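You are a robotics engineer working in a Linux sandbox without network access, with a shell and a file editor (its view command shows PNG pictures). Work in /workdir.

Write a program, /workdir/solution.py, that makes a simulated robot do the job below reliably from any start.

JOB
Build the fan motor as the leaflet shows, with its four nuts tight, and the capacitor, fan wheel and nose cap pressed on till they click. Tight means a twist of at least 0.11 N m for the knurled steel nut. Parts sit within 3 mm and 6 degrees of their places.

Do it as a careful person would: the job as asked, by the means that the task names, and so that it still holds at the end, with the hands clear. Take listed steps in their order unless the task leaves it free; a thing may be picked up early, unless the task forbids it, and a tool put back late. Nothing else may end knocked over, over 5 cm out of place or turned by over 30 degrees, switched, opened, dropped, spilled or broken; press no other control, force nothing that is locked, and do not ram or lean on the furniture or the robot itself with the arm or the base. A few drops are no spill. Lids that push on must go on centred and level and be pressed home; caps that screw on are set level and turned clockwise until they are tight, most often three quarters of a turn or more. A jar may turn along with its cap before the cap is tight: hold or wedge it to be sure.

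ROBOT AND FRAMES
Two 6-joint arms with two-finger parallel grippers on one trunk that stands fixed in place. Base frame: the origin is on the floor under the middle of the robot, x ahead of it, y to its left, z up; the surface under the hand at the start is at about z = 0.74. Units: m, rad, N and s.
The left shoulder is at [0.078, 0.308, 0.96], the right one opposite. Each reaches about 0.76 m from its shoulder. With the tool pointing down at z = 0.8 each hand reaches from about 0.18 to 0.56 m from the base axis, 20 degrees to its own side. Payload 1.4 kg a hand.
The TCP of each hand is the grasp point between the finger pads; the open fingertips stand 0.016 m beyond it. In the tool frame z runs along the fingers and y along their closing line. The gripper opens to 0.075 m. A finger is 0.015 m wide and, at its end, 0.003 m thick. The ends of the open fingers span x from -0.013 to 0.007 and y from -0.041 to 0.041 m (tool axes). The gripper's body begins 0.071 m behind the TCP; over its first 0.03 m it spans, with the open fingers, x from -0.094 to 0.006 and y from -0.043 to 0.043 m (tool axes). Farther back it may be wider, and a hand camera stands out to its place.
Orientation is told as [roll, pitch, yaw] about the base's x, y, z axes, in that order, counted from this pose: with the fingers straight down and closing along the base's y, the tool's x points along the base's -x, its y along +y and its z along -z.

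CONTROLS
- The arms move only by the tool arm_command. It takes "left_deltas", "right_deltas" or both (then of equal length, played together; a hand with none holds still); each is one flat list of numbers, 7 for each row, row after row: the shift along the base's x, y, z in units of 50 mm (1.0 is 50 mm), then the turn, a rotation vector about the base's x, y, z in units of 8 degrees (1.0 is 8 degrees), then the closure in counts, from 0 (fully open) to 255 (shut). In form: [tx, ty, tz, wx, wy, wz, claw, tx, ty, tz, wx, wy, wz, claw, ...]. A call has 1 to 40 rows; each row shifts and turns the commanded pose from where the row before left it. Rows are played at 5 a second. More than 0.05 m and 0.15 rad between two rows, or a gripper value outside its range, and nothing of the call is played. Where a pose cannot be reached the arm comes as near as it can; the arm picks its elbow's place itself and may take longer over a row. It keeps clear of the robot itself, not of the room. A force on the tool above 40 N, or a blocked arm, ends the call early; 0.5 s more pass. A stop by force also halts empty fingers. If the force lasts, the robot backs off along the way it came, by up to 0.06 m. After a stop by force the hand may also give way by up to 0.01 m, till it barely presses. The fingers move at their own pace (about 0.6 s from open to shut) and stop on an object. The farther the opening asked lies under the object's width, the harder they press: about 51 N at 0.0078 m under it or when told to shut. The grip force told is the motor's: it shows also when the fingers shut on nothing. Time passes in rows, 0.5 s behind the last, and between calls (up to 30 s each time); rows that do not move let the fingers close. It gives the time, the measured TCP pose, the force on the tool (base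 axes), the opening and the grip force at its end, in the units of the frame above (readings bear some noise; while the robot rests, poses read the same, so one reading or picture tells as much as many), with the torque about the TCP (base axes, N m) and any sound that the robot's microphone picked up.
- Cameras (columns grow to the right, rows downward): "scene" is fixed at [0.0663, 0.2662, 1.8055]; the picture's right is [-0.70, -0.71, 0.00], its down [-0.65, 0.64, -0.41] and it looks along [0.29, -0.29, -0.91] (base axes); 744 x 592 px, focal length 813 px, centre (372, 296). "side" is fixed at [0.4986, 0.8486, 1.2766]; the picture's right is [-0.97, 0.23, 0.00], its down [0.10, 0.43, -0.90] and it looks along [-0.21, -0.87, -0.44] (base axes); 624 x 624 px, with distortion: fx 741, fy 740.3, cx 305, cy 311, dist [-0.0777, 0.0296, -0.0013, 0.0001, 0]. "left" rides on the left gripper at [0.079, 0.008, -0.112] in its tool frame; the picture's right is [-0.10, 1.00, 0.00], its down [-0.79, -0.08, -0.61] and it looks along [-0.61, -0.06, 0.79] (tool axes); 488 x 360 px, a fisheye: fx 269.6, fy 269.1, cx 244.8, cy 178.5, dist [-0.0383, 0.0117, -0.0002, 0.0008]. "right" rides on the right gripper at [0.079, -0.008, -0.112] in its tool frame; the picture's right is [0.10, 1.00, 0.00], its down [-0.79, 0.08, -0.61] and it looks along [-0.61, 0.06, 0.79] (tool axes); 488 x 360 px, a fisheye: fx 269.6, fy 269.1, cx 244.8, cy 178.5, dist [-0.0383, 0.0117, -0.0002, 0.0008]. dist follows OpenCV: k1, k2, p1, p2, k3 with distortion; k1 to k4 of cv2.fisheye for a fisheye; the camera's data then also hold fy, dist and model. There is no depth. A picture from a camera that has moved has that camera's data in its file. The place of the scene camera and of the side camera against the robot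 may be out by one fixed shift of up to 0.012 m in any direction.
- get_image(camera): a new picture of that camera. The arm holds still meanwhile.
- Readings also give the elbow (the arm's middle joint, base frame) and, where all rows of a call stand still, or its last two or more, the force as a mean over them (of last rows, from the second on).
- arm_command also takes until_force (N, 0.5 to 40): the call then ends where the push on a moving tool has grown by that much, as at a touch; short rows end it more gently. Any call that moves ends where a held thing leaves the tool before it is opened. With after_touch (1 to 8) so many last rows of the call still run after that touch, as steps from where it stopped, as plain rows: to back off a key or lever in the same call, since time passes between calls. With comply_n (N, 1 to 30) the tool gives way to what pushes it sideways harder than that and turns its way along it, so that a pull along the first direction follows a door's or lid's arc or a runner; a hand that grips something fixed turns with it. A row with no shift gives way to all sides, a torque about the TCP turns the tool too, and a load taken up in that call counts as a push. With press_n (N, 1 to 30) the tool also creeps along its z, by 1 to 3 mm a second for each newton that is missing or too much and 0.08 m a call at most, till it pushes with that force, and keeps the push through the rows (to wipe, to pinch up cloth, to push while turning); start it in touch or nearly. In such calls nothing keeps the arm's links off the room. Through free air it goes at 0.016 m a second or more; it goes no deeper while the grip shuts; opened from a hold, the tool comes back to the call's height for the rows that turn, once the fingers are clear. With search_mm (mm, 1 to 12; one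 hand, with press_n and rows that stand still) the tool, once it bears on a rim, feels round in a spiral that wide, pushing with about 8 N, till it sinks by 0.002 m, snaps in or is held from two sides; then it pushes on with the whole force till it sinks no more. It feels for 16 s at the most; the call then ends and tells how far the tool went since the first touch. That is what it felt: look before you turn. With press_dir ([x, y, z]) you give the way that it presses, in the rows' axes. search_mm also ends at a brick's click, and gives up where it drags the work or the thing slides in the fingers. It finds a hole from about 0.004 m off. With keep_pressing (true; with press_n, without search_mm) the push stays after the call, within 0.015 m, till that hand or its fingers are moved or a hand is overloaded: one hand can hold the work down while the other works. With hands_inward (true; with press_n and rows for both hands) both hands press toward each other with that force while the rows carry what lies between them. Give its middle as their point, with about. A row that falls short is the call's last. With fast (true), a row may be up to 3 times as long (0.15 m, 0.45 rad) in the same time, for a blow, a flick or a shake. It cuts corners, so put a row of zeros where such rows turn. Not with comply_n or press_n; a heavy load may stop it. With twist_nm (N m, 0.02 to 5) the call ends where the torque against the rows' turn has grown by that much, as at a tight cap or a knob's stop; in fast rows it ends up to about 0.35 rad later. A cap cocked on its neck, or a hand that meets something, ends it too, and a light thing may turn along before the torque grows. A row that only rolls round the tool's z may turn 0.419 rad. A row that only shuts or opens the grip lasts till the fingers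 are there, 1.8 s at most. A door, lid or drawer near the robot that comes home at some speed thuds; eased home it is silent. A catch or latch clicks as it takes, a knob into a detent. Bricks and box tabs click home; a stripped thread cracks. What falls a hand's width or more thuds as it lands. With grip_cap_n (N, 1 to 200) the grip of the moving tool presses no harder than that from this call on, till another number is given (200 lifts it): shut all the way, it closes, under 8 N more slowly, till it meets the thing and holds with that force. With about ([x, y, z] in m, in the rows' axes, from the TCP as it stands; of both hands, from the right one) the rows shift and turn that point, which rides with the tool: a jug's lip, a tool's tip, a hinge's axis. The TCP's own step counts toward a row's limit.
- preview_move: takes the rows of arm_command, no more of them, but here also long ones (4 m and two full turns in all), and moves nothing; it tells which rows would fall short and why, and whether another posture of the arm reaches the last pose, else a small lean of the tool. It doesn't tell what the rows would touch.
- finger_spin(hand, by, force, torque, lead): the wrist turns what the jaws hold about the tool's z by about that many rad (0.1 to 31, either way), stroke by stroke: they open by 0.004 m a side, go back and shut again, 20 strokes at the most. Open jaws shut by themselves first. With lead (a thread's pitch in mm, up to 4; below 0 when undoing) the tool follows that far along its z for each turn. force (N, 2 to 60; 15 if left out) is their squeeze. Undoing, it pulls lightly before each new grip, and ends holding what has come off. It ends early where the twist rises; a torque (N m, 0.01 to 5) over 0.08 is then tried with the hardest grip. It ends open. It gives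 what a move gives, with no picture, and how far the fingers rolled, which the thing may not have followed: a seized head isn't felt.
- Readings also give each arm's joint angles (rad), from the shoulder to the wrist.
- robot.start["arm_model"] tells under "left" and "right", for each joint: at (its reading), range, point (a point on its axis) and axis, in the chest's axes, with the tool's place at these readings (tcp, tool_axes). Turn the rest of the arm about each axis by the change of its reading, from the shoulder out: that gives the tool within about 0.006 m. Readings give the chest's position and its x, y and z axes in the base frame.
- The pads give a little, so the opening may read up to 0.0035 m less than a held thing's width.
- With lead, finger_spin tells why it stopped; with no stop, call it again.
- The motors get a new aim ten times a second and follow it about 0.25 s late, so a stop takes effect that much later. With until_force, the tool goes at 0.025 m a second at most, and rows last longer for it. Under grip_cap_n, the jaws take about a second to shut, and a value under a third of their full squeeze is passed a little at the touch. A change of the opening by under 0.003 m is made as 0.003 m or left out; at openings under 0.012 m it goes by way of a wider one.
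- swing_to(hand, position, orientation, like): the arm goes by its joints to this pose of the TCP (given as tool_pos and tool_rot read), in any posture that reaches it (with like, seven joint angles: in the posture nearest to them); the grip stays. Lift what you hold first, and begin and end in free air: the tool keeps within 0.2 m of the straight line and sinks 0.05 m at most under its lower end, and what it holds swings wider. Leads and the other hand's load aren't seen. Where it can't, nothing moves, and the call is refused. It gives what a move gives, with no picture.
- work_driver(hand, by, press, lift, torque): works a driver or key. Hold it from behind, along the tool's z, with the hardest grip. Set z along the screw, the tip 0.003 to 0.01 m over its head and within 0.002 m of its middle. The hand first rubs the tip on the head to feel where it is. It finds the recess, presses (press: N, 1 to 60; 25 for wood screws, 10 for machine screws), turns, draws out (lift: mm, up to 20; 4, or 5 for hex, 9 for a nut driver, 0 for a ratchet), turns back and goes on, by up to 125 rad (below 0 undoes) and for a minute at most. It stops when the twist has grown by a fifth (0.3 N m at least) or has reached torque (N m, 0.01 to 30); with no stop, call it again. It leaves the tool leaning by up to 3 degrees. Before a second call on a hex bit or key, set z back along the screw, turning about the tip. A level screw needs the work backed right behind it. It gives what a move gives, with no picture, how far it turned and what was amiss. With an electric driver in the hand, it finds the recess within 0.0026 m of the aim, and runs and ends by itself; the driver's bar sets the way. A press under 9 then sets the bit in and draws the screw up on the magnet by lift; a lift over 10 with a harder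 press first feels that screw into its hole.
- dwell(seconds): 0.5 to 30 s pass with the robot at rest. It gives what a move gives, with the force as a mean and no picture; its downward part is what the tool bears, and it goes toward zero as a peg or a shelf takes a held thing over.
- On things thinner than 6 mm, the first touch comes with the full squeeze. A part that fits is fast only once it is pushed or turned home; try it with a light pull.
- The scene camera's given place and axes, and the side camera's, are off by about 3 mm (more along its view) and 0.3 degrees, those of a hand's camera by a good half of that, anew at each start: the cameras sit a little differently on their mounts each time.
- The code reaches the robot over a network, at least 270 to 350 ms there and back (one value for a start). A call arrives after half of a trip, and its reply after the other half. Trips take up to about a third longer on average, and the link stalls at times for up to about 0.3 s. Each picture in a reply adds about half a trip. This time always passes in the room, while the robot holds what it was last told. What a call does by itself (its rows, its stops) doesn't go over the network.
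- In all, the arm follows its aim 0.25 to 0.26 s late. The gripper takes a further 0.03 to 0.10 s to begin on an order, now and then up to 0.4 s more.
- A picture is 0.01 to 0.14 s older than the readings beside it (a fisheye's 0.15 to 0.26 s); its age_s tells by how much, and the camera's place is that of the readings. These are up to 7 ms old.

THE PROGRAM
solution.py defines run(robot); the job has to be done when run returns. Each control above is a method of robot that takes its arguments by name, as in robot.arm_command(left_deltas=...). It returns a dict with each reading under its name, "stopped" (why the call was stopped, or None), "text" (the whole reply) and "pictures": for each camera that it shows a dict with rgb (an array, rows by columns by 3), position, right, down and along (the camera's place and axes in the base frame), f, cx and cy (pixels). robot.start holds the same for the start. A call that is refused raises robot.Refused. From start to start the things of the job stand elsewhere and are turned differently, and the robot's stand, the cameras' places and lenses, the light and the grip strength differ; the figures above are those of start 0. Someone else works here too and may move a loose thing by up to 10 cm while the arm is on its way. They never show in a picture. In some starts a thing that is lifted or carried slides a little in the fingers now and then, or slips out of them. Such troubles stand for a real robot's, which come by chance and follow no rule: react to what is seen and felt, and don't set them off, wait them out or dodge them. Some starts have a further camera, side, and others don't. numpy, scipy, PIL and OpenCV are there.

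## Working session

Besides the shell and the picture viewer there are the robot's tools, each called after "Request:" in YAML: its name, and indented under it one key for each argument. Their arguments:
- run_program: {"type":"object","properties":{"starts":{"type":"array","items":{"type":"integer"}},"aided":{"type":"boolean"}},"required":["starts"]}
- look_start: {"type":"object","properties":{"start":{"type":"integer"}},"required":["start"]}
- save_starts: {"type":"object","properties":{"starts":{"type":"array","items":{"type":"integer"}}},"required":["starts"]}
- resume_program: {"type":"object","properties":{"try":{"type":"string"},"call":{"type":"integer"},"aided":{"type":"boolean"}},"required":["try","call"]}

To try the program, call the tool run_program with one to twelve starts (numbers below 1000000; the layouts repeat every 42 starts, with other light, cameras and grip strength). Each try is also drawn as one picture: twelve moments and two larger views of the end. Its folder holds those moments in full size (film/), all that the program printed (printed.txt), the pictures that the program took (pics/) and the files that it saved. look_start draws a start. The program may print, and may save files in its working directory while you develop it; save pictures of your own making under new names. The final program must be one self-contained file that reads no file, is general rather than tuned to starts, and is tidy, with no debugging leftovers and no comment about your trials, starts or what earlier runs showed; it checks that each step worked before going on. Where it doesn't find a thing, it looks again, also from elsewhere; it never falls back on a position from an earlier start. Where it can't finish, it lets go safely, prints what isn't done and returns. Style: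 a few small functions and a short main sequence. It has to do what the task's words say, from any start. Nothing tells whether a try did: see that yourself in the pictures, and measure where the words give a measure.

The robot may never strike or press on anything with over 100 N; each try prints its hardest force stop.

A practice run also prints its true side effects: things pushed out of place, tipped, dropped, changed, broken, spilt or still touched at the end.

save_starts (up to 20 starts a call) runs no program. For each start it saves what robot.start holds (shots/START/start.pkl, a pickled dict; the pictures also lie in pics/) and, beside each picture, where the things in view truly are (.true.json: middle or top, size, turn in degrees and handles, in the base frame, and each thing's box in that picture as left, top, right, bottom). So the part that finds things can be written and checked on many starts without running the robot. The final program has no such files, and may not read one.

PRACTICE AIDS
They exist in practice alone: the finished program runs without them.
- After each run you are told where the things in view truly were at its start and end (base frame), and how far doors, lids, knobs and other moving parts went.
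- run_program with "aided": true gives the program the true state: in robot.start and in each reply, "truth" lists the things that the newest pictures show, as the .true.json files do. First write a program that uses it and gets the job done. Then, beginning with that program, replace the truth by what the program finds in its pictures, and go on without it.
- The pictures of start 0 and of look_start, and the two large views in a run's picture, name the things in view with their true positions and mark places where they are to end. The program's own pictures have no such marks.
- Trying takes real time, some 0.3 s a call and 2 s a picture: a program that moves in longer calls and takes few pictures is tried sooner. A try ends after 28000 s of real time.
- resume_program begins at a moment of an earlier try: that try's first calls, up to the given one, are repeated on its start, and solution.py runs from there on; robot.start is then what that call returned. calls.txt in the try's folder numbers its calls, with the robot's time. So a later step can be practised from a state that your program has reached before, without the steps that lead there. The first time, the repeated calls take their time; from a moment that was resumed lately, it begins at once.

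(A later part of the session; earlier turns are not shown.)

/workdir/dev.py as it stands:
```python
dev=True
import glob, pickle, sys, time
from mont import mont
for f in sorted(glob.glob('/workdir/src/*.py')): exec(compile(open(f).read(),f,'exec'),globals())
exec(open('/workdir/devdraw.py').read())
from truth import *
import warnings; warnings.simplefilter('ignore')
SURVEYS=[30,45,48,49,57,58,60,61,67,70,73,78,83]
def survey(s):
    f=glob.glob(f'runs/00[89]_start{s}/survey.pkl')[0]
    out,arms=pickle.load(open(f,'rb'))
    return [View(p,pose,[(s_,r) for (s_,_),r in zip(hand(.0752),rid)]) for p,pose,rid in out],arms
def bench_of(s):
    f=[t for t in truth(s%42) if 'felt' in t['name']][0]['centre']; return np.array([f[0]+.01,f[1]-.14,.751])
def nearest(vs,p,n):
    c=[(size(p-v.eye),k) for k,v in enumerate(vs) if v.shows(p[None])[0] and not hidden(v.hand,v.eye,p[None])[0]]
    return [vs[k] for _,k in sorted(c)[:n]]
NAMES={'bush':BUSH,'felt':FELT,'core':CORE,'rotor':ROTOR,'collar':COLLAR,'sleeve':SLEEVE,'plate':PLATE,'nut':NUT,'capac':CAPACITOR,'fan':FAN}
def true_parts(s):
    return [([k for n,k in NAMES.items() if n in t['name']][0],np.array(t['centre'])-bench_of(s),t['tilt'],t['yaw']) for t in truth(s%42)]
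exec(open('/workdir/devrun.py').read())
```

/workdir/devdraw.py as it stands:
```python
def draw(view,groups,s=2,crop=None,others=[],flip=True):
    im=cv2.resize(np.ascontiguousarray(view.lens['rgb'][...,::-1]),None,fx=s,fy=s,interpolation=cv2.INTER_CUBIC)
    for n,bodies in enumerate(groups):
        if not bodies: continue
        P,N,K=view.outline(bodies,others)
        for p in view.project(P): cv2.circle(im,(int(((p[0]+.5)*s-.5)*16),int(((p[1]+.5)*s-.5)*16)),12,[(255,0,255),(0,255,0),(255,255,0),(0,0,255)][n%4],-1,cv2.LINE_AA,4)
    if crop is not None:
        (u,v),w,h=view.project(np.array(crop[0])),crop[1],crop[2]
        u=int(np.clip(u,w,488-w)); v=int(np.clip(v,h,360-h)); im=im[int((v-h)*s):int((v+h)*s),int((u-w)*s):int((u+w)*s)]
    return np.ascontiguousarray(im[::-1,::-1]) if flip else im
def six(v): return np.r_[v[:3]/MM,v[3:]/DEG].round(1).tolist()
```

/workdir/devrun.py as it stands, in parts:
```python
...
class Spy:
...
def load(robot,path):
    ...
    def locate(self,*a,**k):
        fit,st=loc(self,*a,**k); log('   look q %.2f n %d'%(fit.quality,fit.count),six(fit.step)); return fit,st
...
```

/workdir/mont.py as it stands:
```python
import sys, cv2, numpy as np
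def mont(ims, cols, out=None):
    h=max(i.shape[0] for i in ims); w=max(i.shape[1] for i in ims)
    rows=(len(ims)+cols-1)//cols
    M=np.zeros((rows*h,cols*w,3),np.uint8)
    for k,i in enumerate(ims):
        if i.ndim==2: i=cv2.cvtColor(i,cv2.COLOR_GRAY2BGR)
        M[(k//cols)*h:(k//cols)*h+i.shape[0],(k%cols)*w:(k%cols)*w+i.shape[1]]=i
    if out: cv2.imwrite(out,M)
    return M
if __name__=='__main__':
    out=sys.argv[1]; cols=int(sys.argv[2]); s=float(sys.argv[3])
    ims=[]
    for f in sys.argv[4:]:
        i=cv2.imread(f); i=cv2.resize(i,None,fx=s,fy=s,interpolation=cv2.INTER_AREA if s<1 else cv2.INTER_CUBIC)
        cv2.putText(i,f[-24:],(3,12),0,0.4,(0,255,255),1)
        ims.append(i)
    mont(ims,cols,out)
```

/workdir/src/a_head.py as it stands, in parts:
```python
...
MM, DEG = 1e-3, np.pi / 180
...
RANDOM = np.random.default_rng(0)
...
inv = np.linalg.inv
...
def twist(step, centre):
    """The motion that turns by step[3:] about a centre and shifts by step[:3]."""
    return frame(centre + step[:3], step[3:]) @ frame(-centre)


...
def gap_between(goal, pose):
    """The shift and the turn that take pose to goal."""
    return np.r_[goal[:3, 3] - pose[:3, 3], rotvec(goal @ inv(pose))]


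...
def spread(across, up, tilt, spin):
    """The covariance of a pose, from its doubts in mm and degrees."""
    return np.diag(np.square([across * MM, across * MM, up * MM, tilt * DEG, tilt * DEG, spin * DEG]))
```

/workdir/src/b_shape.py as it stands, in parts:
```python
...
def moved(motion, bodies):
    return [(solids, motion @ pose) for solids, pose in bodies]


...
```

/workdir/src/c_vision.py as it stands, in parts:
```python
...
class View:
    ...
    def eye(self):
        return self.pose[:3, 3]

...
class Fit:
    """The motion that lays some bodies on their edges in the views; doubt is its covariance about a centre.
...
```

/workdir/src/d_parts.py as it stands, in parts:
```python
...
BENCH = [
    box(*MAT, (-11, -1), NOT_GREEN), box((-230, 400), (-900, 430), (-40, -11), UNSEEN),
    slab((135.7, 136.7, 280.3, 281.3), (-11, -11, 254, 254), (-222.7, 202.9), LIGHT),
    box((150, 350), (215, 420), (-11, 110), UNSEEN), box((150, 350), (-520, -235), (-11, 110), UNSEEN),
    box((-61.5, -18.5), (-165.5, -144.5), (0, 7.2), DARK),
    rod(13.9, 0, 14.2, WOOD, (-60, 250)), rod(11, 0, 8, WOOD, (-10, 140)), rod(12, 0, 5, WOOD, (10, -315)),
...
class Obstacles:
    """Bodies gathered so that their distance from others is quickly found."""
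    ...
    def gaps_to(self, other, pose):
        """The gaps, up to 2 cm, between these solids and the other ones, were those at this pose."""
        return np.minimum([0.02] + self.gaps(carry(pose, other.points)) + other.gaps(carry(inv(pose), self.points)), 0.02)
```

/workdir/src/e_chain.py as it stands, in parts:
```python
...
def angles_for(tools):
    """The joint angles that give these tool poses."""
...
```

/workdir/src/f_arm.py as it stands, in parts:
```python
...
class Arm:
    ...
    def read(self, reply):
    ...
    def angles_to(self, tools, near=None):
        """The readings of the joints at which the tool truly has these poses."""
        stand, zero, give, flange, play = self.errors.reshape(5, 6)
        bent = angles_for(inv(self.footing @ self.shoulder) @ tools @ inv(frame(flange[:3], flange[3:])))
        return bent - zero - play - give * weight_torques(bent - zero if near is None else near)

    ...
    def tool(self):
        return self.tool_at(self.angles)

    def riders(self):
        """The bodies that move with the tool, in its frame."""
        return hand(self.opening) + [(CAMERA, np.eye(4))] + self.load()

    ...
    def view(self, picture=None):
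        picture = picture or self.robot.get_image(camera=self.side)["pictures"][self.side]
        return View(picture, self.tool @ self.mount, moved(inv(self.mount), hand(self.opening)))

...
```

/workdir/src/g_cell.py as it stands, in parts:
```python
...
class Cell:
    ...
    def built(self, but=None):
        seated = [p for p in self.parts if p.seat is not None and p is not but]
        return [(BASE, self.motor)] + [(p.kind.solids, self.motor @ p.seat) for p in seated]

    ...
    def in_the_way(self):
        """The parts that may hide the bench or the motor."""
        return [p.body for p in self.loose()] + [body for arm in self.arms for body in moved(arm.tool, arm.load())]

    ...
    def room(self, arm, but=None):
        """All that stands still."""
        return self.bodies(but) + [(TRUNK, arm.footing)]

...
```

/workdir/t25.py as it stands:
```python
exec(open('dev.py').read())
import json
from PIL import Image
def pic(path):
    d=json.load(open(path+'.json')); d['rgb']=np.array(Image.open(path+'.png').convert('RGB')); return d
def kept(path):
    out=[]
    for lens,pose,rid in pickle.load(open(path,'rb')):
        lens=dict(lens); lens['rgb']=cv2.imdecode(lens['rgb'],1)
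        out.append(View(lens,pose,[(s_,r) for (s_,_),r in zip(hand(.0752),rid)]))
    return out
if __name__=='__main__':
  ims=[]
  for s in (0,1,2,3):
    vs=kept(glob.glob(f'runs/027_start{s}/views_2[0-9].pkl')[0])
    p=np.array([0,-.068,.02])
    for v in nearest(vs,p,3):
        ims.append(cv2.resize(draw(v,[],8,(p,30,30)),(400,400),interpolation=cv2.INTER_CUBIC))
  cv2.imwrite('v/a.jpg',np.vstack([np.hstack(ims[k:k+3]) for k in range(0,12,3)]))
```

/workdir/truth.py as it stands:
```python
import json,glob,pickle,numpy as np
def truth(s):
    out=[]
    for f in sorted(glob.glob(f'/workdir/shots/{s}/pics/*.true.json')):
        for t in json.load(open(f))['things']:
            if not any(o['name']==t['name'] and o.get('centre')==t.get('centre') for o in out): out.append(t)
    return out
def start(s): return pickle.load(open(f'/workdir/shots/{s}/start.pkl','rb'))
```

```bash
cd /workdir && for s in 3 11 12; do echo "## $s"; sed -n '/MOVE/,/===== 01/p' runs/031_start$s/log.txt | grep -v "^CHECK" | cut -c1-200 | head -24; done
```

```text
## 3
MOVE seat 12.5 bronze bush at [94.0, 35.0, 10.0] tilt 0 yaw 0 left head -15 lean 35 q [-0.5, 1.3, -0.9, 0.6, 0.1, -0.2] -> left head -60 lean 34 q [-0.5, 1.0, -0.3, 0.4, -0.3, 0.4] 
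   cross ends [20. 20.] way 20.0 top 0.243
   cross ends [20.  18.7] way 5.4 top 0.420
   look q 0.40 n 868 [-0.0, 0.2, -1.8, 0.2, 0.7, -0.2]
  refit bronze bush q 0.65 n 47 [0.1, -0.2, -0.0, -0.0, -0.0, 0.1]
   look q 0.38 n 959 [2.0, -1.3, 1.1, -0.2, -0.2, -0.1]
  refit bronze bush q 0.68 n 49 [0.5, 0.0, 0.0, -0.0, -0.0, 0.0]
  gap 14.6 force 55.9
   look q 0.36 n 916 [0.9, 0.0, 0.3, -0.1, -0.0, 0.1]
  refit bronze bush q 0.69 n 38 [0.3, -0.2, 1.4, -0.1, -0.5, 0.0]
  hold off plan [-1.2, -0.1, -0.8, 0.0, -0.4, -0.0]
   look q 0.40 n 908 [2.1, -0.5, 2.6, -0.2, -0.3, 0.0]
   motor q 0.47 n 542 [0.3, 0.1, 0.0, -0.0, -0.0, 0.2] [0.0, 0.0, 0.0, 0.0, 0.0, 0.0]
  watch firm 0.79 n 38 [0.0, -0.0, 0.0, -0.0, -0.1, 0.0] slid 0.79 [0.3, -0.1, -0.1, -0.3, -1.1, 0.1]
   cross ends [20.  19.7] way -1.6 top 0.348
TROUBLE there is no free way call 42
   cross ends [15.5 20. ] way 15.5 top 0.054
   look q 0.41 n 928 [0.8, 0.3, 1.5, -0.1, -0.1, -0.0]
   motor q 0.46 n 570 [0.1, 0.0, 0.0, -0.0, -0.0, -0.0] [0.3, 0.1, 0.0, -0.0, -0.0, 0.2]
  watch firm 0.70 n 38 [-0.0, 0.0, -0.1, -0.0, -0.1, 0.0] slid 0.67 [-0.8, 0.2, 0.3, -0.3, -1.1, 0.2]
   cross ends [12.4 20. ] way -3.7 top 0.355
TROUBLE there is no free way call 54
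FAILED Traceback (most recent call last):
  File "solution.py", line 1381, in install
## 11
MOVE seat 3.2 bronze bush at [93.0, -22.0, 10.0] tilt 0 yaw 0 right head 14 lean 20 q [0.2, 1.1, -0.6, 0.8, 0.0, -0.0] -> right head 45 lean 19 q [0.3, 0.8, -0.0, 0.6, 0.2, -0.5] 
   cross ends [20. 20.] way 20.0 top 0.178
   look q 0.09 n 765 [0.4, -1.6, 0.5, -0.1, 0.0, -0.2]
  refit bronze bush q 0.00 n 45 [0.2, 0.1, 0.0, -0.0, 0.0, -0.0]
TROUBLE the bronze bush is not where it was call 31
   cross ends [20. 20.] way 20.0 top 0.180
   look q 0.56 n 942 [1.3, -1.0, 0.2, 0.2, -0.3, -0.2]
   cross ends [20. 20.] way 20.0 top 0.180
   look q 0.58 n 802 [0.2, 0.6, 0.2, 0.0, 0.1, 0.0]
  again bronze bush at [70.0, 35.0, 10.0] tilt 0 yaw 0 q 0.67
MOVE seat 3.3 bronze bush at [70.0, 35.0, 10.0] tilt 0 yaw 0 right head 0 lean 20 q [0.3, 1.1, -0.6, 0.8, -0.1, 0.3] -> right head 45 lean 19 q [0.3, 0.8, -0.0, 0.6, 0.2, -0.5] 
   cross ends [20. 20.] way 20.0 top 0.178
   look q 0.41 n 928 [2.7, 0.2, -0.3, -0.1, -0.3, -0.3]
  refit bronze bush q 0.58 n 30 [-0.2, -0.6, 0.0, -0.0, -0.0, -0.0]
   look q 0.40 n 1012 [0.4, 0.7, -0.2, -0.1, 0.1, -0.0]
  refit bronze bush q 0.65 n 29 [0.4, 0.1, 0.0, 0.0, 0.0, 0.0]
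  gap 14.8 force 60.4
   look q 0.38 n 1091 [-0.2, 1.1, -0.7, 0.2, 0.2, 0.3]
  refit bronze bush q 0.29 n 14 [-0.1, 0.0, 0.1, -0.0, -0.1, -0.0]
  hold off plan [-0.1, 0.0, -0.6, 0.0, 0.1, 0.0]
   look q 0.41 n 922 [-0.2, -0.2, 0.3, -0.1, -0.0, -0.0]
   motor q 0.41 n 572 [-0.0, 0.0, -0.0, -0.0, 0.0, -0.1] [0.0, 0.0, 0.0, 0.0, 0.0, 0.0]
  watch firm 0.56 n 31 [-0.0, -0.0, -0.0, -0.0, 0.0, 0.0] slid 0.56 [-0.2, -0.0, 0.2, -0.0, 0.6, 0.1]
   cross ends [20. 20.] way 20.0 top 0.224
## 12
MOVE mat 16.7 bronze bush at [100.0, 166.0, 8.0] tilt 89 yaw -121 left head -31 lean 40 q [-0.3, 1.1, -0.4, 0.2, -0.2, 0.2] -> left head 59 lean -29 q [-0.3, 1.2, -0.6, 1.1, -0.5, -1.2] bronze bush at
   cross ends [20. 20.] way 20.0 top 0.248
   cross ends [20.  13.9] way 13.9 top 0.249
   look q 0.47 n 547 [3.7, -6.5, 1.3, -0.2, -0.6, -0.5]
  refit bronze bush q 0.28 n 46 [-1.4, 4.9, -0.1, 0.0, 0.0, -1.2]
   look q 0.47 n 505 [-0.5, -1.8, -0.1, 0.0, -0.1, -0.3]
  refit bronze bush q 0.16 n 48 [2.5, 2.1, 0.0, 0.0, 0.0, -1.3]
TROUBLE the bronze bush is not where it was call 36
   cross ends [ 4.9 20. ] way 11.7 top 0.180
   look q 0.60 n 873 [-0.0, 1.3, 0.1, 0.1, 0.1, 0.1]
   cross ends [20. 20.] way 20.0 top 0.180
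   look q 0.50 n 694 [-0.1, -2.4, -1.2, -0.1, 0.2, -0.1]
  again bronze bush at [102.0, 167.0, 10.0] tilt 0 yaw 0 q 0.52
MOVE seat 11.6 bronze bush at [102.0, 167.0, 10.0] tilt 0 yaw 0 left head -15 lean 35 q [-0.3, 1.2, -0.7, 0.5, 0.0, -0.0] -> left head -60 lean 34 q [-0.6, 1.1, -0.7, 0.5, -0.3, 0.4] 
   cross ends [20.  18.7] way 16.5 top 0.180
   look q 0.37 n 354 [0.6, 0.5, -0.6, -0.3, 0.1, 0.2]
  refit bronze bush q 0.62 n 46 [0.6, 2.0, 0.0, 0.0, -0.0, -0.1]
   look q 0.38 n 297 [0.0, -1.7, 0.7, 0.2, -0.3, -0.4]
  refit bronze bush q 0.60 n 50 [-2.7, 0.6, -0.1, -0.0, -0.0, 0.1]
  gap 14.7 force 57.2
   look q 0.35 n 299 [0.4, 0.1, 0.4, 0.1, -0.1, -0.1]
  refit bronze bush q 0.62 n 40 [0.2, -0.1, 0.4, -0.0, -0.0, 0.0]
  hold off plan [-1.6, -0.0, -0.2, 0.0, -0.1, -0.0]
   look q 0.44 n 367 [0.7, 0.0, 1.8, 0.0, -0.3, -0.1]
```

```bash
cd /workdir && ls runs/031_start11/pics | sed -n '28,44p'; sed -n '26,34p' runs/031_start11/calls.txt; sed -n '/===== 01/,$p' runs/031_start0/log.txt | cut -c1-200 | head -50; python3 - <<'E'
import cv2,glob,numpy as np
fs=sorted(glob.glob('/workdir/runs/031_start11/pics/*.png'))
print([f.split('/')[-1] for f in fs[14:20]])
cv2.imwrite('/workdir/v/a.jpg',np.hstack([cv2.resize(cv2.imread(f),(488,360))[::-1,::-1] for f in fs[15:18]]))
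E
```

```text
032_right.png
034_right.json
034_right.png
037_right.json
037_right.png
042_right.json
042_right.png
047_right.json
047_right.png
049_right.json
049_right.png
053_right.json
053_right.png
058_right.json
058_right.png
062_right.json
062_right.png
26 58.2 s get_image
27 61.1 s arm_command
28 61.4 s get_image
29 93.0 s arm_command
30 99.3 s arm_command
31 99.6 s get_image
32 101.1 s swing_to
33 102.2 s swing_to
34 105.3 s arm_command
===== 01capacitor
MOVE hand 11.1 capacitor at [-177.0, 12.0, 7.0] tilt 91 yaw 173 left head -96 lean 15 q [-1.0, 0.5, 0.5, 0.3, -0.2, 0.7] -> left head -150 lean -76 q [-1.2, 1.0, -0.2, 1.2, 1.3, 1.0] capacitor at [-53
   cross ends [ 1.6 10.4] way 3.8 top 0.166
   look q 0.54 n 594 [0.2, 0.0, -0.0, -0.2, 0.0, 0.0]
  refit capacitor q 0.56 n 38 [-0.4, -0.3, 0.1, 0.0, -0.0, -0.4]
   look q 0.51 n 491 [-0.4, -0.4, -0.0, -0.2, -0.2, -0.1]
  refit capacitor q 0.67 n 31 [-0.1, -0.0, 0.0, 0.0, 0.0, -0.1]
  gap 36.0 force 51.1
   look q 0.51 n 410 [-0.0, -0.2, -0.4, -0.1, -0.1, 0.1]
  refit capacitor q 0.68 n 24 [0.0, -0.3, 0.7, -0.4, 0.0, -0.2]
  hold off plan [-0.7, -0.1, -0.4, 0.0, -0.7, 0.2]
   look q 0.55 n 578 [-0.2, -0.1, 0.7, -0.1, -0.1, -0.0]
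  watch firm 0.67 n 51 [-0.0, -0.1, 0.1, 0.2, -0.1, -0.0] slid 0.73 [0.0, 0.1, 0.3, 2.1, -0.3, -0.3]
   cross ends [11.7 20. ] way 14.7 top 0.193
   look q 0.66 n 661 [-0.5, -1.0, 0.7, -0.3, -0.2, -0.2]
   motor q 0.64 n 238 [-0.1, 0.1, -0.0, -0.0, 0.0, -0.0] [0.3, -0.2, 0.0, -0.0, 0.0, 0.0]
  watch firm 0.70 n 69 [0.0, 0.0, 0.0, 0.1, -0.2, -0.1] slid 0.73 [-0.5, -0.2, 0.6, 1.1, -2.0, -0.2]
MOVE seat 4.2 capacitor at [-54.0, 8.0, 151.0] tilt 8 yaw 120 right head 120 lean 15 q [0.8, 0.7, -0.4, 1.2, 0.2, -1.4] -> right head 0 lean 23 q [0.6, 0.6, 0.2, 0.4, -0.2, 0.5] 
   cross ends [20.  12.3] way 12.3 top 0.246
   look q 0.51 n 429 [1.8, -2.3, 0.9, 0.3, -0.5, -0.2]
  refit capacitor q 0.59 n 55 [-0.2, -1.3, 1.8, 0.7, -0.3, -0.7]
   look q 0.51 n 474 [0.2, -0.7, 0.1, 0.1, -0.1, -0.2]
  refit capacitor q 0.65 n 53 [0.1, 0.1, -0.0, -0.1, -0.0, 0.1]
  gap 14.0 force 51.0
TROUBLE the left arm fell short call 78
CHECKPOINT trouble78 call 78 t 187.9 real 674 cpu 101
   cross ends [20. 20.] way -30.1 top 0.425
TROUBLE there is no free way call 81
CHECKPOINT trouble81 call 81 t 192.1 real 683 cpu 104
FAILED Traceback (most recent call last):
  File "solution.py", line 1376, in install
    clear_hands(cell)
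    ~~~~~~~~~~~^^^^^^
  File "solution.py", line 1353, in clear_hands
    set_down(cell, arm, arm.part.home)
    ~~~~~~~~^^^^^^^^^^^^^^^^^^^^^^^^^^
  File "solution.py", line 1200, in set_down
    cell.travel(arm, holding(arm, pose, 0.03))
    ~~~~~~~~~~~^^^^^^^^^^^^^^^^^^^^^^^^^^^^^^^
  File "solution.py", line 813, in travel
    self.park(self.other(arm))
    ~~~~~~~~~^^^^^^^^^^^^^^^^^
  File "solution.py", line 843, in park
    self.cross(arm, goal)
    ~~~~~~~~~~^^^^^^^^^^^
  File "solution.py", line 836, in cross
    raise Trouble("there is no free way")
<run_path>.Trouble: there is no free way

During handling of the above exception, another exception occurred:
['034_right.png', '037_right.png', '042_right.png', '047_right.png', '049_right.png', '053_right.png']
```

```bash
cd /workdir && python3 - <<'E'
import cv2,glob,numpy as np
fs=['/workdir/runs/031_start11/pics/%s_right.png'%k for k in ('032','034','037')]
print(glob.glob('/workdir/runs/031_start11/pics/03*png'))
cv2.imwrite('/workdir/v/a.jpg',np.hstack([cv2.resize(cv2.imread(f),(488,360))[::-1,::-1] for f in sorted(glob.glob('/workdir/runs/031_start11/pics/03*png'))[:3]]))
E
cat runs/031_start11/pics/032_right.json | head -c 900; python3 - <<'E'
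exec(open('/workdir/dev.py').read())
class R: start=None; Refused=Exception
c=load(R,'/workdir/runs/031_start0/ck_trouble78.pkl')
for a in c.arms: print(a.side,a.angles.round(2),a.reading[:3,3].round(3),a.opening)
print(open('/workdir/runs/031_start0/calls.txt').read().split('\n')[70:81])
E
```

```text
['/workdir/runs/031_start11/pics/034_right.png', '/workdir/runs/031_start11/pics/032_right.png', '/workdir/runs/031_start11/pics/037_right.png']
{"position": [0.3789, -0.4039, 1.0324], "right": [0.173, 0.9845, -0.0299], "down": [0.7055, -0.1026, 0.7013], "along": [0.6874, -0.1424, -0.7122], "f": 269.6, "cx": 244.8, "cy": 178.5, "fy": 269.1, "dist": [-0.0383, 0.0117, -0.0002, 0.0008], "model": "fisheye", "age_s": 0.217}left [-1.31  1.08 -0.4   1.5   1.2   0.64] [ 0.318 -0.035  0.909] 0.048
right [ 0.76  0.63 -0.39  1.21  0.24 -1.34] [0.386 0.006 0.927] 0.014
['71 177.2 s get_image', '72 179.5 s arm_command', '73 179.9 s get_image', '74 182.1 s arm_command', '75 183.4 s arm_command', '76 184.7 s arm_command', '77 186.8 s arm_command', '78 187.9 s swing_to', '79 188.9 s swing_to', '80 190.0 s swing_to', '81 192.1 s arm_command']
```

View /workdir/v/a.jpg

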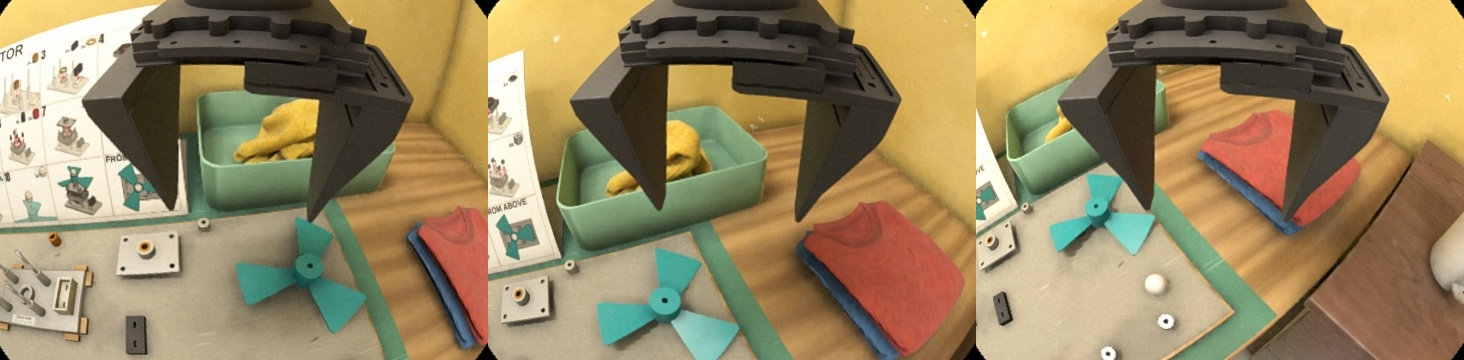

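```bash
cd /workdir && python3 - <<'E'
import cv2,glob,numpy as np,json
fs=sorted(glob.glob('/workdir/runs/031_start11/pics/*png'))
print([f.split('/')[-1][:-4] for f in fs[:24]])
fs=[f for f in fs if not f.split('/')[-1].startswith('000')]
for f in fs[12:15]: print(f,json.load(open(f[:-4]+'.json'))['age_s'])
cv2.imwrite('/workdir/v/a.jpg',np.hstack([cv2.resize(cv2.imread(f),(488,360))[::-1,::-1] for f in fs[12:15]]))
E
```

```text
['000_left', '000_right', '000_scene', '000_side', '008_left', '010_left', '013_left', '015_left', '019_right', '022_right', '024_right', '027_right', '029_right', '032_right', '034_right', '037_right', '042_right', '047_right', '049_right', '053_right', '058_right', '062_right', '065_right', '068_right']
/workdir/runs/031_start11/pics/042_right.png 0.244
/workdir/runs/031_start11/pics/047_right.png 0.24
/workdir/runs/031_start11/pics/049_right.png 0.226
```

View /workdir/v/a.jpg

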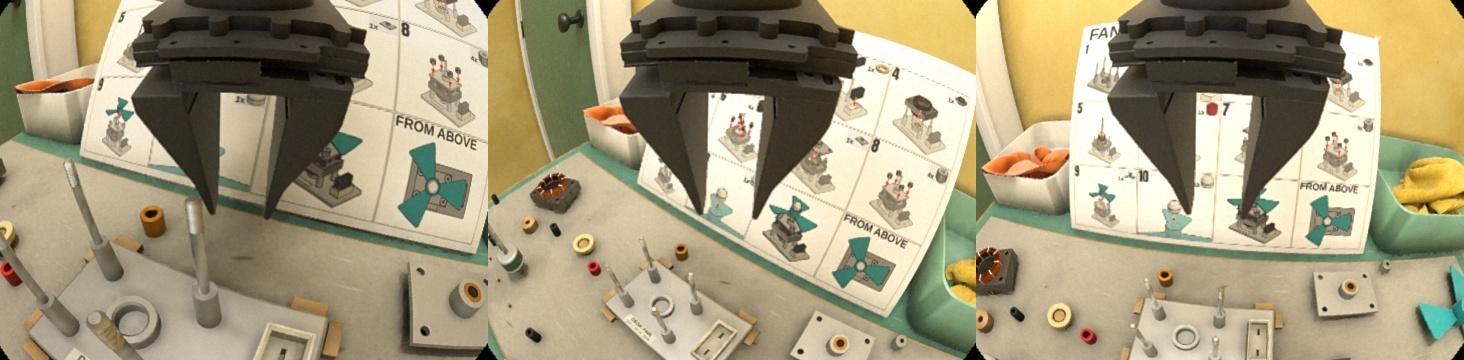

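```bash
cd /workdir && cat > t31.py <<'E'
exec(open('t25.py').read().split("if __name__")[0])
class R: start=None; Refused=Exception
c=load(R,'runs/031_start11/ck_trouble31.pkl'); a=c.arms[1]
p=pic('runs/031_start11/pics/042_right'); v=a.view(p)
print(a.reading[:3,3], (a.reading@a.mount)[:3,3], p['position'], np.median(v.rgb,axis=(0,1)))
for k in range(3):
    fit,st=a.locate(v,[(BENCH,np.eye(4))]+c.built(),c.in_the_way()); print(fit.quality,fit.count,six(fit.step))
cv2.imwrite('v/a.jpg',draw(v,[[(BENCH,np.eye(4))]+c.built()],2))
E
python3 t31.py
```

```text
[ 0.5767 -0.1839  0.8047] [ 0.47301487 -0.22021592  0.88772527] [0.4733, -0.2199, 0.8892] [141.66815 139.36105 132.60307]
0.09048403734098416 758 [0.4, -1.5, 0.4, -0.2, 0.0, -0.1]
0.09060530289944278 765 [0.4, -1.6, 0.5, -0.1, 0.0, -0.2]
0.09213453399206122 758 [0.4, -1.6, 0.5, -0.1, 0.1, -0.1]
```

View /workdir/v/a.jpg

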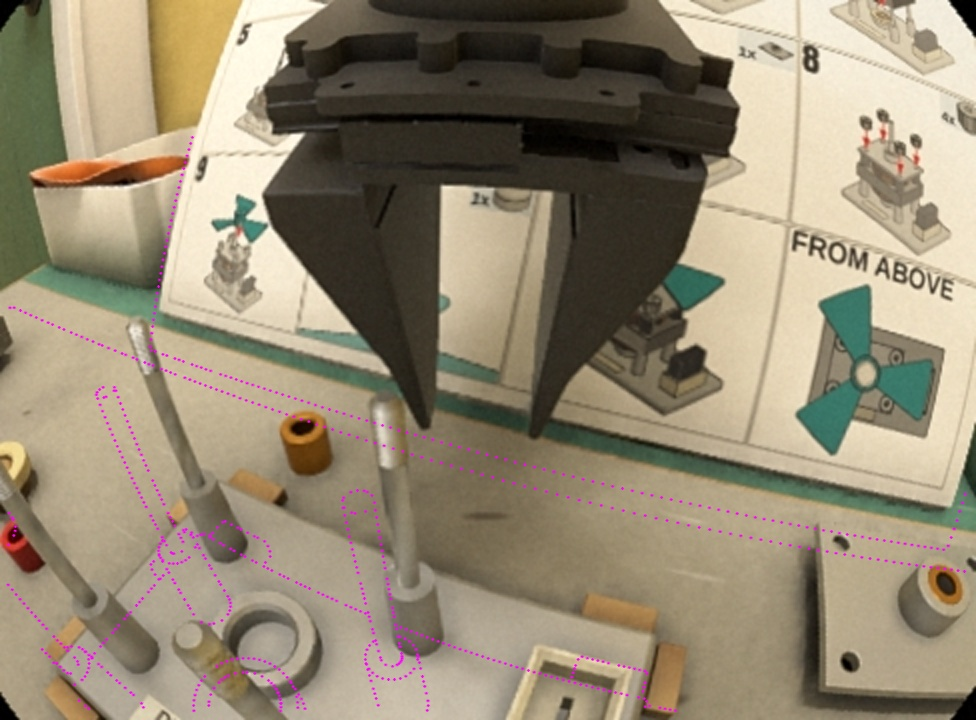

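```bash
cd /workdir && cat >> t31.py <<'E'
B=[(BENCH,np.eye(4))]+c.built(); res=[]
for k in range(60):
    M=twist(RANDOM.normal(size=6)*[.008,.008,.012,.03,.03,.03],v.eye)
    f=Fit([v],moved(M,B),spread(4,4,1.5,1.5),v.eye,[],200); res.append((f.quality,k,f.motion@M))
res.sort(reverse=True)
for q,k,M in res[:4]:
    T=inv(M)@a.tool; print(q,six(gap_between(T,a.tool)),six(gap_between(T@a.mount,a.tool@a.mount)),((a.angles_to(T)-a.angles)/DEG).round(1))
print(a.angles,a.reply)
cv2.imwrite('v/a.jpg',draw(v,[moved(res[0][2],B)],2))
E
python3 t31.py | cut -c1-1500
```

```text
[ 0.5767 -0.1839  0.8047] [ 0.47301487 -0.22021592  0.88772527] [0.4733, -0.2199, 0.8892] [141.66815 139.36105 132.60307]
0.09048403734098416 758 [0.4, -1.5, 0.4, -0.2, 0.0, -0.1]
0.09060530289944278 765 [0.4, -1.6, 0.5, -0.1, 0.0, -0.2]
0.09213453399206122 758 [0.4, -1.6, 0.5, -0.1, 0.1, -0.1]
0.44313053201820185 [-13.9, -1.7, -9.9, -0.3, 2.5, 0.7] [-9.9, -2.4, -5.0, -0.3, 2.5, 0.7] [ 0.1 -0.6  3.1  0.1  0.4 -0.5]
0.44261436209404953 [-13.8, -1.6, -10.0, -0.4, 2.5, 0.7] [-9.9, -2.3, -5.1, -0.4, 2.5, 0.7] [ 0.1 -0.6  3.2  0.   0.3 -0.5]
0.4421048618560015 [-13.9, -1.6, -9.9, -0.4, 2.5, 0.7] [-10.0, -2.3, -5.1, -0.4, 2.5, 0.7] [ 0.1 -0.7  3.3 -0.1  0.3 -0.5]
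0.43629230151490234 [-14.2, -1.9, -9.6, -0.9, 2.4, 0.2] [-10.8, -1.1, -4.6, -0.9, 2.4, 0.2] [ 0.2 -0.8  3.4 -0.1 -0.3 -0.1]
[ 0.22170331  1.06206746 -0.65676648  0.86055929  0.00750035 -0.0365294 ] {'stopped': None, 'text': "time: 99.3\nleft_tool_pos: [0.2589, 0.4315, 0.9952]\nleft_tool_rot: [0.012, -0.096, 0.53]\nleft_force: [-0.5, 0.5, 0.4]\nleft_moment: [0.01, 0.04, 0.02]\nleft_finger_gap: 0.0751\nleft_grip_force: 0.0\nleft_joint angles: [-0.571, -0.049, 0.0, 1.799, 1.293, 1.58, -0.04]\nleft_elbow: [0.066, 0.304, 1.2239]\nright_tool_pos: [0.5767, -0.1839, 0.8047]\nright_tool_rot: [-0.004, -0.305, 0.26]\nright_force: [-11.1, -2.6, -0.9]\nright_moment: [0.0, -0.08, -0.01]\nright_finger_gap: 0.027\nright_grip_force: 0.0\nright_joint angles: [0.222, 1.063, 0.0, 0.913, 0.86, 1.562, -0.037]\nright_elbow: [0.304, -0.245, 1.089]\nright joints allow a turn about the tool's z of: [2.094, -2.094]\nchest position: [0.0001, -0.0001, 0.9601]\nchest axes: [[1.0, 0.0, 0.0], [0.0, 1.0, 0.0], [0.0, 0.0, 1.0]]", 'time': 99.3, 'left_tool_pos': [0.2589, 0.4315, 0.9952], 'left_tool_rot': [0.012, -0.096, 0.53], 'left_force': [-0.5, 0.5, 0.4], 'left_moment': [0.01, 0.04, 0.02], 'left_finger_gap': 0.0751, 'left_grip_force': 0.0, 'left_joint angles': [-0.571, -0.049, 0.0, 1.799, 1.293, 1.58, -0.04], 'left_elbow': [0.066, 0.304, 1.2239], 'right_tool_pos': [0.5767, -0.1839, 0.8047], 'right_tool_rot': [-0.004, -0.305, 0.26], 'right_force': [-11.1, -2.6, -0.9], 'right_moment': [0.0, -0.08, -0.01], 'right_finger_gap': 0.027, 'right_grip_force': 0.0, 'right_joint angles': [0.222, 1.063, 0.0, 0.913, 0.86, 1.562, -0.037], 'righ
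```

```bash
cd /workdir && cat > t31.py <<'E'
exec(open('t25.py').read().split("if __name__")[0])
class R: start=None; Refused=Exception
c=load(R,'runs/031_start11/ck_trouble31.pkl'); a=c.arms[1]
print('aim-reading',six(gap_between(a.aim,a.reading)),((angles_for(inv(a.shoulder)@a.aim)-a.angles)/DEG).round(2))
print(a.errors.reshape(5,6).round(4)); print(np.sqrt(np.diag(a.doubt)).reshape(5,6).round(4))
print(six(gap_between(a.tool,np.eye(4))))
W=Obstacles(c.room(a)); print(W.gaps_to(Obstacles(a.riders()),a.tool).min())
E
python3 t31.py; grep -h "look q" runs/031_start*/log.txt | awk '{print $3}' | sort -n | head -12 | tr '\n' ' '; grep -c "look q" runs/031_start*/log.txt | tr '\n' ' '; for s in 0 1 2 3 4 5 8 9 10 11 12 13; do sed '/===== 03/,$d' runs/031_start$s/log.txt | grep -n -B3 "look q 0.[012]" | cut -c1-150 | sed "s/^/$s: /"; done
```

```text
aim-reading [-0.3, -1.1, -0.0, -0.1, 0.5, 0.1] [-0.12  0.48 -0.97  0.95  0.09 -0.2 ]
[[ 0.0453 -0.0109  0.0019  0.0017 -0.0216 -0.0007]
 [-0.0043  0.0062 -0.0249 -0.0174  0.0115 -0.0052]
 [-0.      0.0007 -0.0002 -0.0033  0.0023  0.    ]
 [ 0.0005  0.0012 -0.0004  0.0024 -0.0021 -0.0005]
 [ 0.      0.      0.     -0.      0.0001  0.0019]]
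[[0.0017 0.0056 0.0028 0.0014 0.0023 0.0117]
 [0.0116 0.0077 0.01   0.0101 0.0035 0.0037]
 [0.     0.0004 0.001  0.0055 0.02   0.    ]
 [0.0008 0.0008 0.001  0.0027 0.0025 0.003 ]
 [0.0025 0.001  0.0012 0.002  0.002  0.0019]]
[89.2, -22.5, 56.4, -20.7, 158.3, 3.6]
0.02
0.09 0.11 0.11 0.11 0.11 0.16 0.16 0.17 0.17 0.18 0.18 0.19 runs/031_start0/log.txt:28 runs/031_start1/log.txt:135 runs/031_start10/log.txt:42 runs/031_start11/log.txt:75 runs/031_start12/log.txt:58 runs/031_start13/log.txt:83 runs/031_start2/log.txt:49 runs/031_start3/log.txt:17 runs/031_start4/log.txt:54 runs/031_start5/log.txt:53 runs/031_start8/log.txt:53 runs/031_start9/log.txt:34 11: 45-CHECKPOINT survey28 call 28 t 61.1 real 478 cpu 89
11: 46-MOVE seat 3.2 bronze bush at [93.0, -22.0, 10.0] tilt 0 yaw 0 right head 14 lean 20 q [0.2, 1.1, -0.6, 0.8, 0.0, -0.0] -> right head 45 lean 19 q [
11: 47-   cross ends [20. 20.] way 20.0 top 0.178
11: 48:   look q 0.09 n 765 [0.4, -1.6, 0.5, -0.1, 0.0, -0.2]
11: --
11: 199-   look q 0.42 n 691 [-0.2, 0.1, -0.4, 0.0, -0.1, -0.1]
11: 200-  watch firm 0.42 n 79 [-0.1, -0.1, -0.0, 0.1, 0.0, 0.0] slid 0.42 [-0.6, 0.3, 0.1, 0.4, 0.3, 0.0]
11: 201-   cross ends [17.5 14.6] way 13.4 top 0.341
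11: 202:   look q 0.11 n 1089 [-1.2, -2.8, 1.4, -0.3, -0.1, -0.6]
13: 117-   look q 0.51 n 756 [0.3, -0.3, 0.1, 0.0, -0.0, -0.2]
13: 118-  watch firm 0.60 n 64 [0.0, -0.0, 0.0, -0.1, 0.0, 0.0] slid 0.60 [-0.0, -0.0, 0.1, -0.1, 0.2, 0.0]
13: 119-   cross ends [20.  18.5] way 2.4 top 0.344
13: 120:   look q 0.11 n 742 [-0.4, 2.3, 0.7, 0.1, 0.0, 0.5]
```

```bash
cd /workdir && sed -n '196,215p' runs/031_start11/log.txt | cut -c1-170; sed -n '112,132p' runs/031_start13/log.txt | cut -c1-170; grep CHECK runs/031_start1[13]/log.txt; grep -n "def __init__" -A12 lib0.py | head -5; python3 -c "
from truth import *
s=start(0); print(s['arm_model']['right'])"
```

```text
   look q 0.44 n 536 [0.2, -0.5, -0.0, -0.1, -0.1, -0.0]
  refit felt ring q 0.49 n 80 [0.1, -0.3, 1.8, 0.1, -0.1, 0.0]
  hold off plan [-0.8, 0.0, -0.2, -0.0, -0.1, 0.2]
   look q 0.42 n 691 [-0.2, 0.1, -0.4, 0.0, -0.1, -0.1]
  watch firm 0.42 n 79 [-0.1, -0.1, -0.0, 0.1, 0.0, 0.0] slid 0.42 [-0.6, 0.3, 0.1, 0.4, 0.3, 0.0]
   cross ends [17.5 14.6] way 13.4 top 0.341
   look q 0.11 n 1089 [-1.2, -2.8, 1.4, -0.3, -0.1, -0.6]
   motor q 0.10 n 707 [-0.9, -0.5, -0.0, 0.0, -0.0, 0.2] [0.1, 0.2, -0.0, 0.0, 0.0, -0.0]
  watch firm 0.33 n 79 [0.0, 0.1, -0.2, -0.0, 0.1, -0.0] slid 0.42 [0.4, -0.5, -1.0, -1.7, -1.8, 0.6]
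   look q 0.31 n 1076 [-0.4, 0.8, 0.3, 0.2, 0.2, 0.0]
   motor q 0.33 n 795 [0.2, -0.2, 0.0, -0.0, 0.0, 0.1] [0.1, 0.2, -0.0, 0.0, 0.0, -0.0]
  watch firm 0.31 n 61 [-0.1, 0.0, -0.3, -0.4, -0.4, 0.0] slid 0.43 [0.6, -0.6, -0.8, -1.6, -1.6, -0.5]
   look q 0.31 n 1040 [-0.3, 0.3, -0.2, 0.2, 0.2, -0.2]
   motor q 0.32 n 750 [0.0, -0.1, 0.0, -0.0, 0.0, -0.0] [0.3, 0.0, -0.0, 0.0, 0.0, 0.1]
  watch firm 0.38 n 57 [-0.0, 0.0, -0.1, -0.4, -0.4, -0.0] slid 0.45 [0.7, -0.7, -0.5, -1.5, -1.5, -0.2]
  hover [0. 0.] [0.7, -2.0, 12.4, -0.1, -0.1, -0.1]
  sink to 3.0 [-0.0, -0.3, 2.9, -0.2, -0.2, -0.1] [1.1 0.5 2.5]
  sink to 3.0 [-0.0, -0.3, 2.9, -0.2, -0.2, -0.1] [0.7 0.2 1.1]
   look q 0.31 n 1001 [-0.4, 0.2, 0.3, 0.1, 0.2, 0.0]
   motor q 0.33 n 729 [0.2, -0.2, 0.0, -0.0, 0.0, 0.0] [0.3, -0.1, 0.0, 0.0, 0.0, 0.1]
  refit capacitor q 0.60 n 70 [0.1, -0.1, 0.0, -0.6, -0.2, -0.4]
  gap 36.0 force 52.0
   look q 0.53 n 669 [-0.4, 1.4, -0.7, -0.0, 0.0, 0.2]
  refit capacitor q 0.55 n 64 [-0.2, 0.0, -0.1, -0.3, -0.8, 1.1]
  hold off plan [-0.5, 0.6, 0.3, -0.2, -0.9, -1.1]
   look q 0.51 n 756 [0.3, -0.3, 0.1, 0.0, -0.0, -0.2]
  watch firm 0.60 n 64 [0.0, -0.0, 0.0, -0.1, 0.0, 0.0] slid 0.60 [-0.0, -0.0, 0.1, -0.1, 0.2, 0.0]
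   cross ends [20.  18.5] way 2.4 top 0.344
   look q 0.11 n 742 [-0.4, 2.3, 0.7, 0.1, 0.0, 0.5]
  watch firm 0.61 n 63 [-0.0, -0.0, -0.0, -0.0, -0.0, -0.0] slid 0.60 [-0.2, -0.0, 0.0, -0.0, -0.2, -0.2]
   cross ends [12.9 20. ] way 0.8 top 0.425
   cross ends [20. 20.] way 20.0 top 0.252
   look q 0.57 n 860 [0.2, -0.4, -0.1, -0.1, 0.0, 0.1]
   cross ends [20. 20.] way 20.0 top 0.180
   look q 0.48 n 645 [0.5, 0.4, -0.0, -0.0, 0.1, -0.0]
  again capacitor at [-95.0, 137.0, 6.0] tilt 89 yaw -90 q 0.66
MOVE hand 9.4 capacitor at [-95.0, 137.0, 6.0] tilt 89 yaw -90 left head 0 lean 25 q [-0.6, 0.7, 0.2, 0.4, 0.3, -0.5] -> left head 75 lean -64 q [-0.3, 0.5, 0.4, 0.4, -1.
   cross ends [20.  10.1] way 9.5 top 0.178
   look q 0.44 n 606 [0.4, -0.3, -1.8, -0.1, 0.1, -0.0]
  refit capacitor q 0.70 n 55 [0.7, 0.1, 0.1, -1.5, -0.5, -0.3]
   look q 0.43 n 532 [-0.7, -0.4, -1.1, -0.0, 0.0, -0.1]
runs/031_start11/log.txt:CHECKPOINT survey28 call 28 t 61.1 real 478 cpu 89
runs/031_start11/log.txt:CHECKPOINT trouble31 call 31 t 99.3 real 526 cpu 93
runs/031_start11/log.txt:CHECKPOINT 00bush call 65 t 161.3 real 661 cpu 108
runs/031_start11/log.txt:CHECKPOINT 01capacitor call 134 t 297.9 real 857 cpu 127
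runs/031_start11/log.txt:CHECKPOINT trouble147 call 147 t 341.5 real 913 cpu 147
runs/031_start11/log.txt:CHECKPOINT 02ring call 189 t 451.8 real 1033 cpu 178
runs/031_start11/log.txt:CHECKPOINT trouble192 call 192 t 475.6 real 1083 cpu 190
runs/031_start11/log.txt:CHECKPOINT survey223 call 223 t 539.5 real 1304 cpu 277
runs/031_start11/log.txt:CHECKPOINT trouble227 call 227 t 581.9 real 1369 cpu 288
runs/031_start11/log.txt:CHECKPOINT fail call 227 t 581.9 real 1369 cpu 288
runs/031_start13/log.txt:CHECKPOINT survey28 call 28 t 65.9 real 513 cpu 88
runs/031_start13/log.txt:CHECKPOINT 00bush call 82 t 192.8 real 702 cpu 102
runs/031_start13/log.txt:CHECKPOINT 01capacitor call 153 t 360.8 real 908 cpu 139
runs/031_start13/log.txt:CHECKPOINT 02ring call 182 t 419.3 real 971 cpu 150
runs/031_start13/log.txt:CHECKPOINT trouble185 call 185 t 433.1 real 994 cpu 152
runs/031_start13/log.txt:CHECKPOINT survey216 call 216 t 493.4 real 1196 cpu 222
runs/031_start13/log.txt:CHECKPOINT survey242 call 242 t 575.0 real 1371 cpu 280
runs/031_start13/log.txt:CHECKPOINT trouble246 call 246 t 616.4 real 1424 cpu 281
runs/031_start13/log.txt:CHECKPOINT fail call 246 t 616.4 real 1424 cpu 281
12:    def __init__(s,start,side):
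13-        m=start['arm_model'][side]; k=[0,1,3,4,5,6]
14-        c=np.array(start['chest position'])
15-        s.at=np.array(m['at'])[k]; s.rng=np.array(m['range'])[k]
16-        s.pt=np.array(m['point'])[k]+c; s.ax=np.array(m['axis'])[k]; s.ax/=np.linalg.norm(s.ax,axis=1)[:,None]
{'at': [0.20176, 0.12392, 0.0, 1.73067, 1.28194, 1.56591, 0.19687], 'range': [[-2.58309, 3.01942], [-1.53589, 2.05949], [0.0, 0.0], [0.03491, 3.05433], [-1.53589, 1.53589], [0.03491, 3.10669], [-2.05949, 2.05949]], 'point': [[0.06, -0.3, -0.0409], [0.0796, -0.296, 0.0], [0.0796, -0.296, 0.0], [0.1116, -0.2894, 0.262], [0.3585, -0.239, 0.2509], [0.3975, -0.231, 0.1771], [0.359, -0.2387, 0.1416]], 'axis': [[0.0, 0.0, 1.0], [-0.2003, 0.9797, 0.0], [0.0, 0.0, 0.0], [-0.2003, 0.9797, 0.0], [-0.2003, 0.9797, 0.0], [-0.9797, -0.2003, -0.0049], [0.0038, 0.0058, -1.0]], 'slides': [False, False, False, False, False, False, False], 'tcp': [0.3155, -0.2382, 0.0105], 'tool_axes': [[-1.0, -0.0049, -0.0038], [-0.0049, 1.0, 0.0058], [0.0038, 0.0058, -1.0]]}
```

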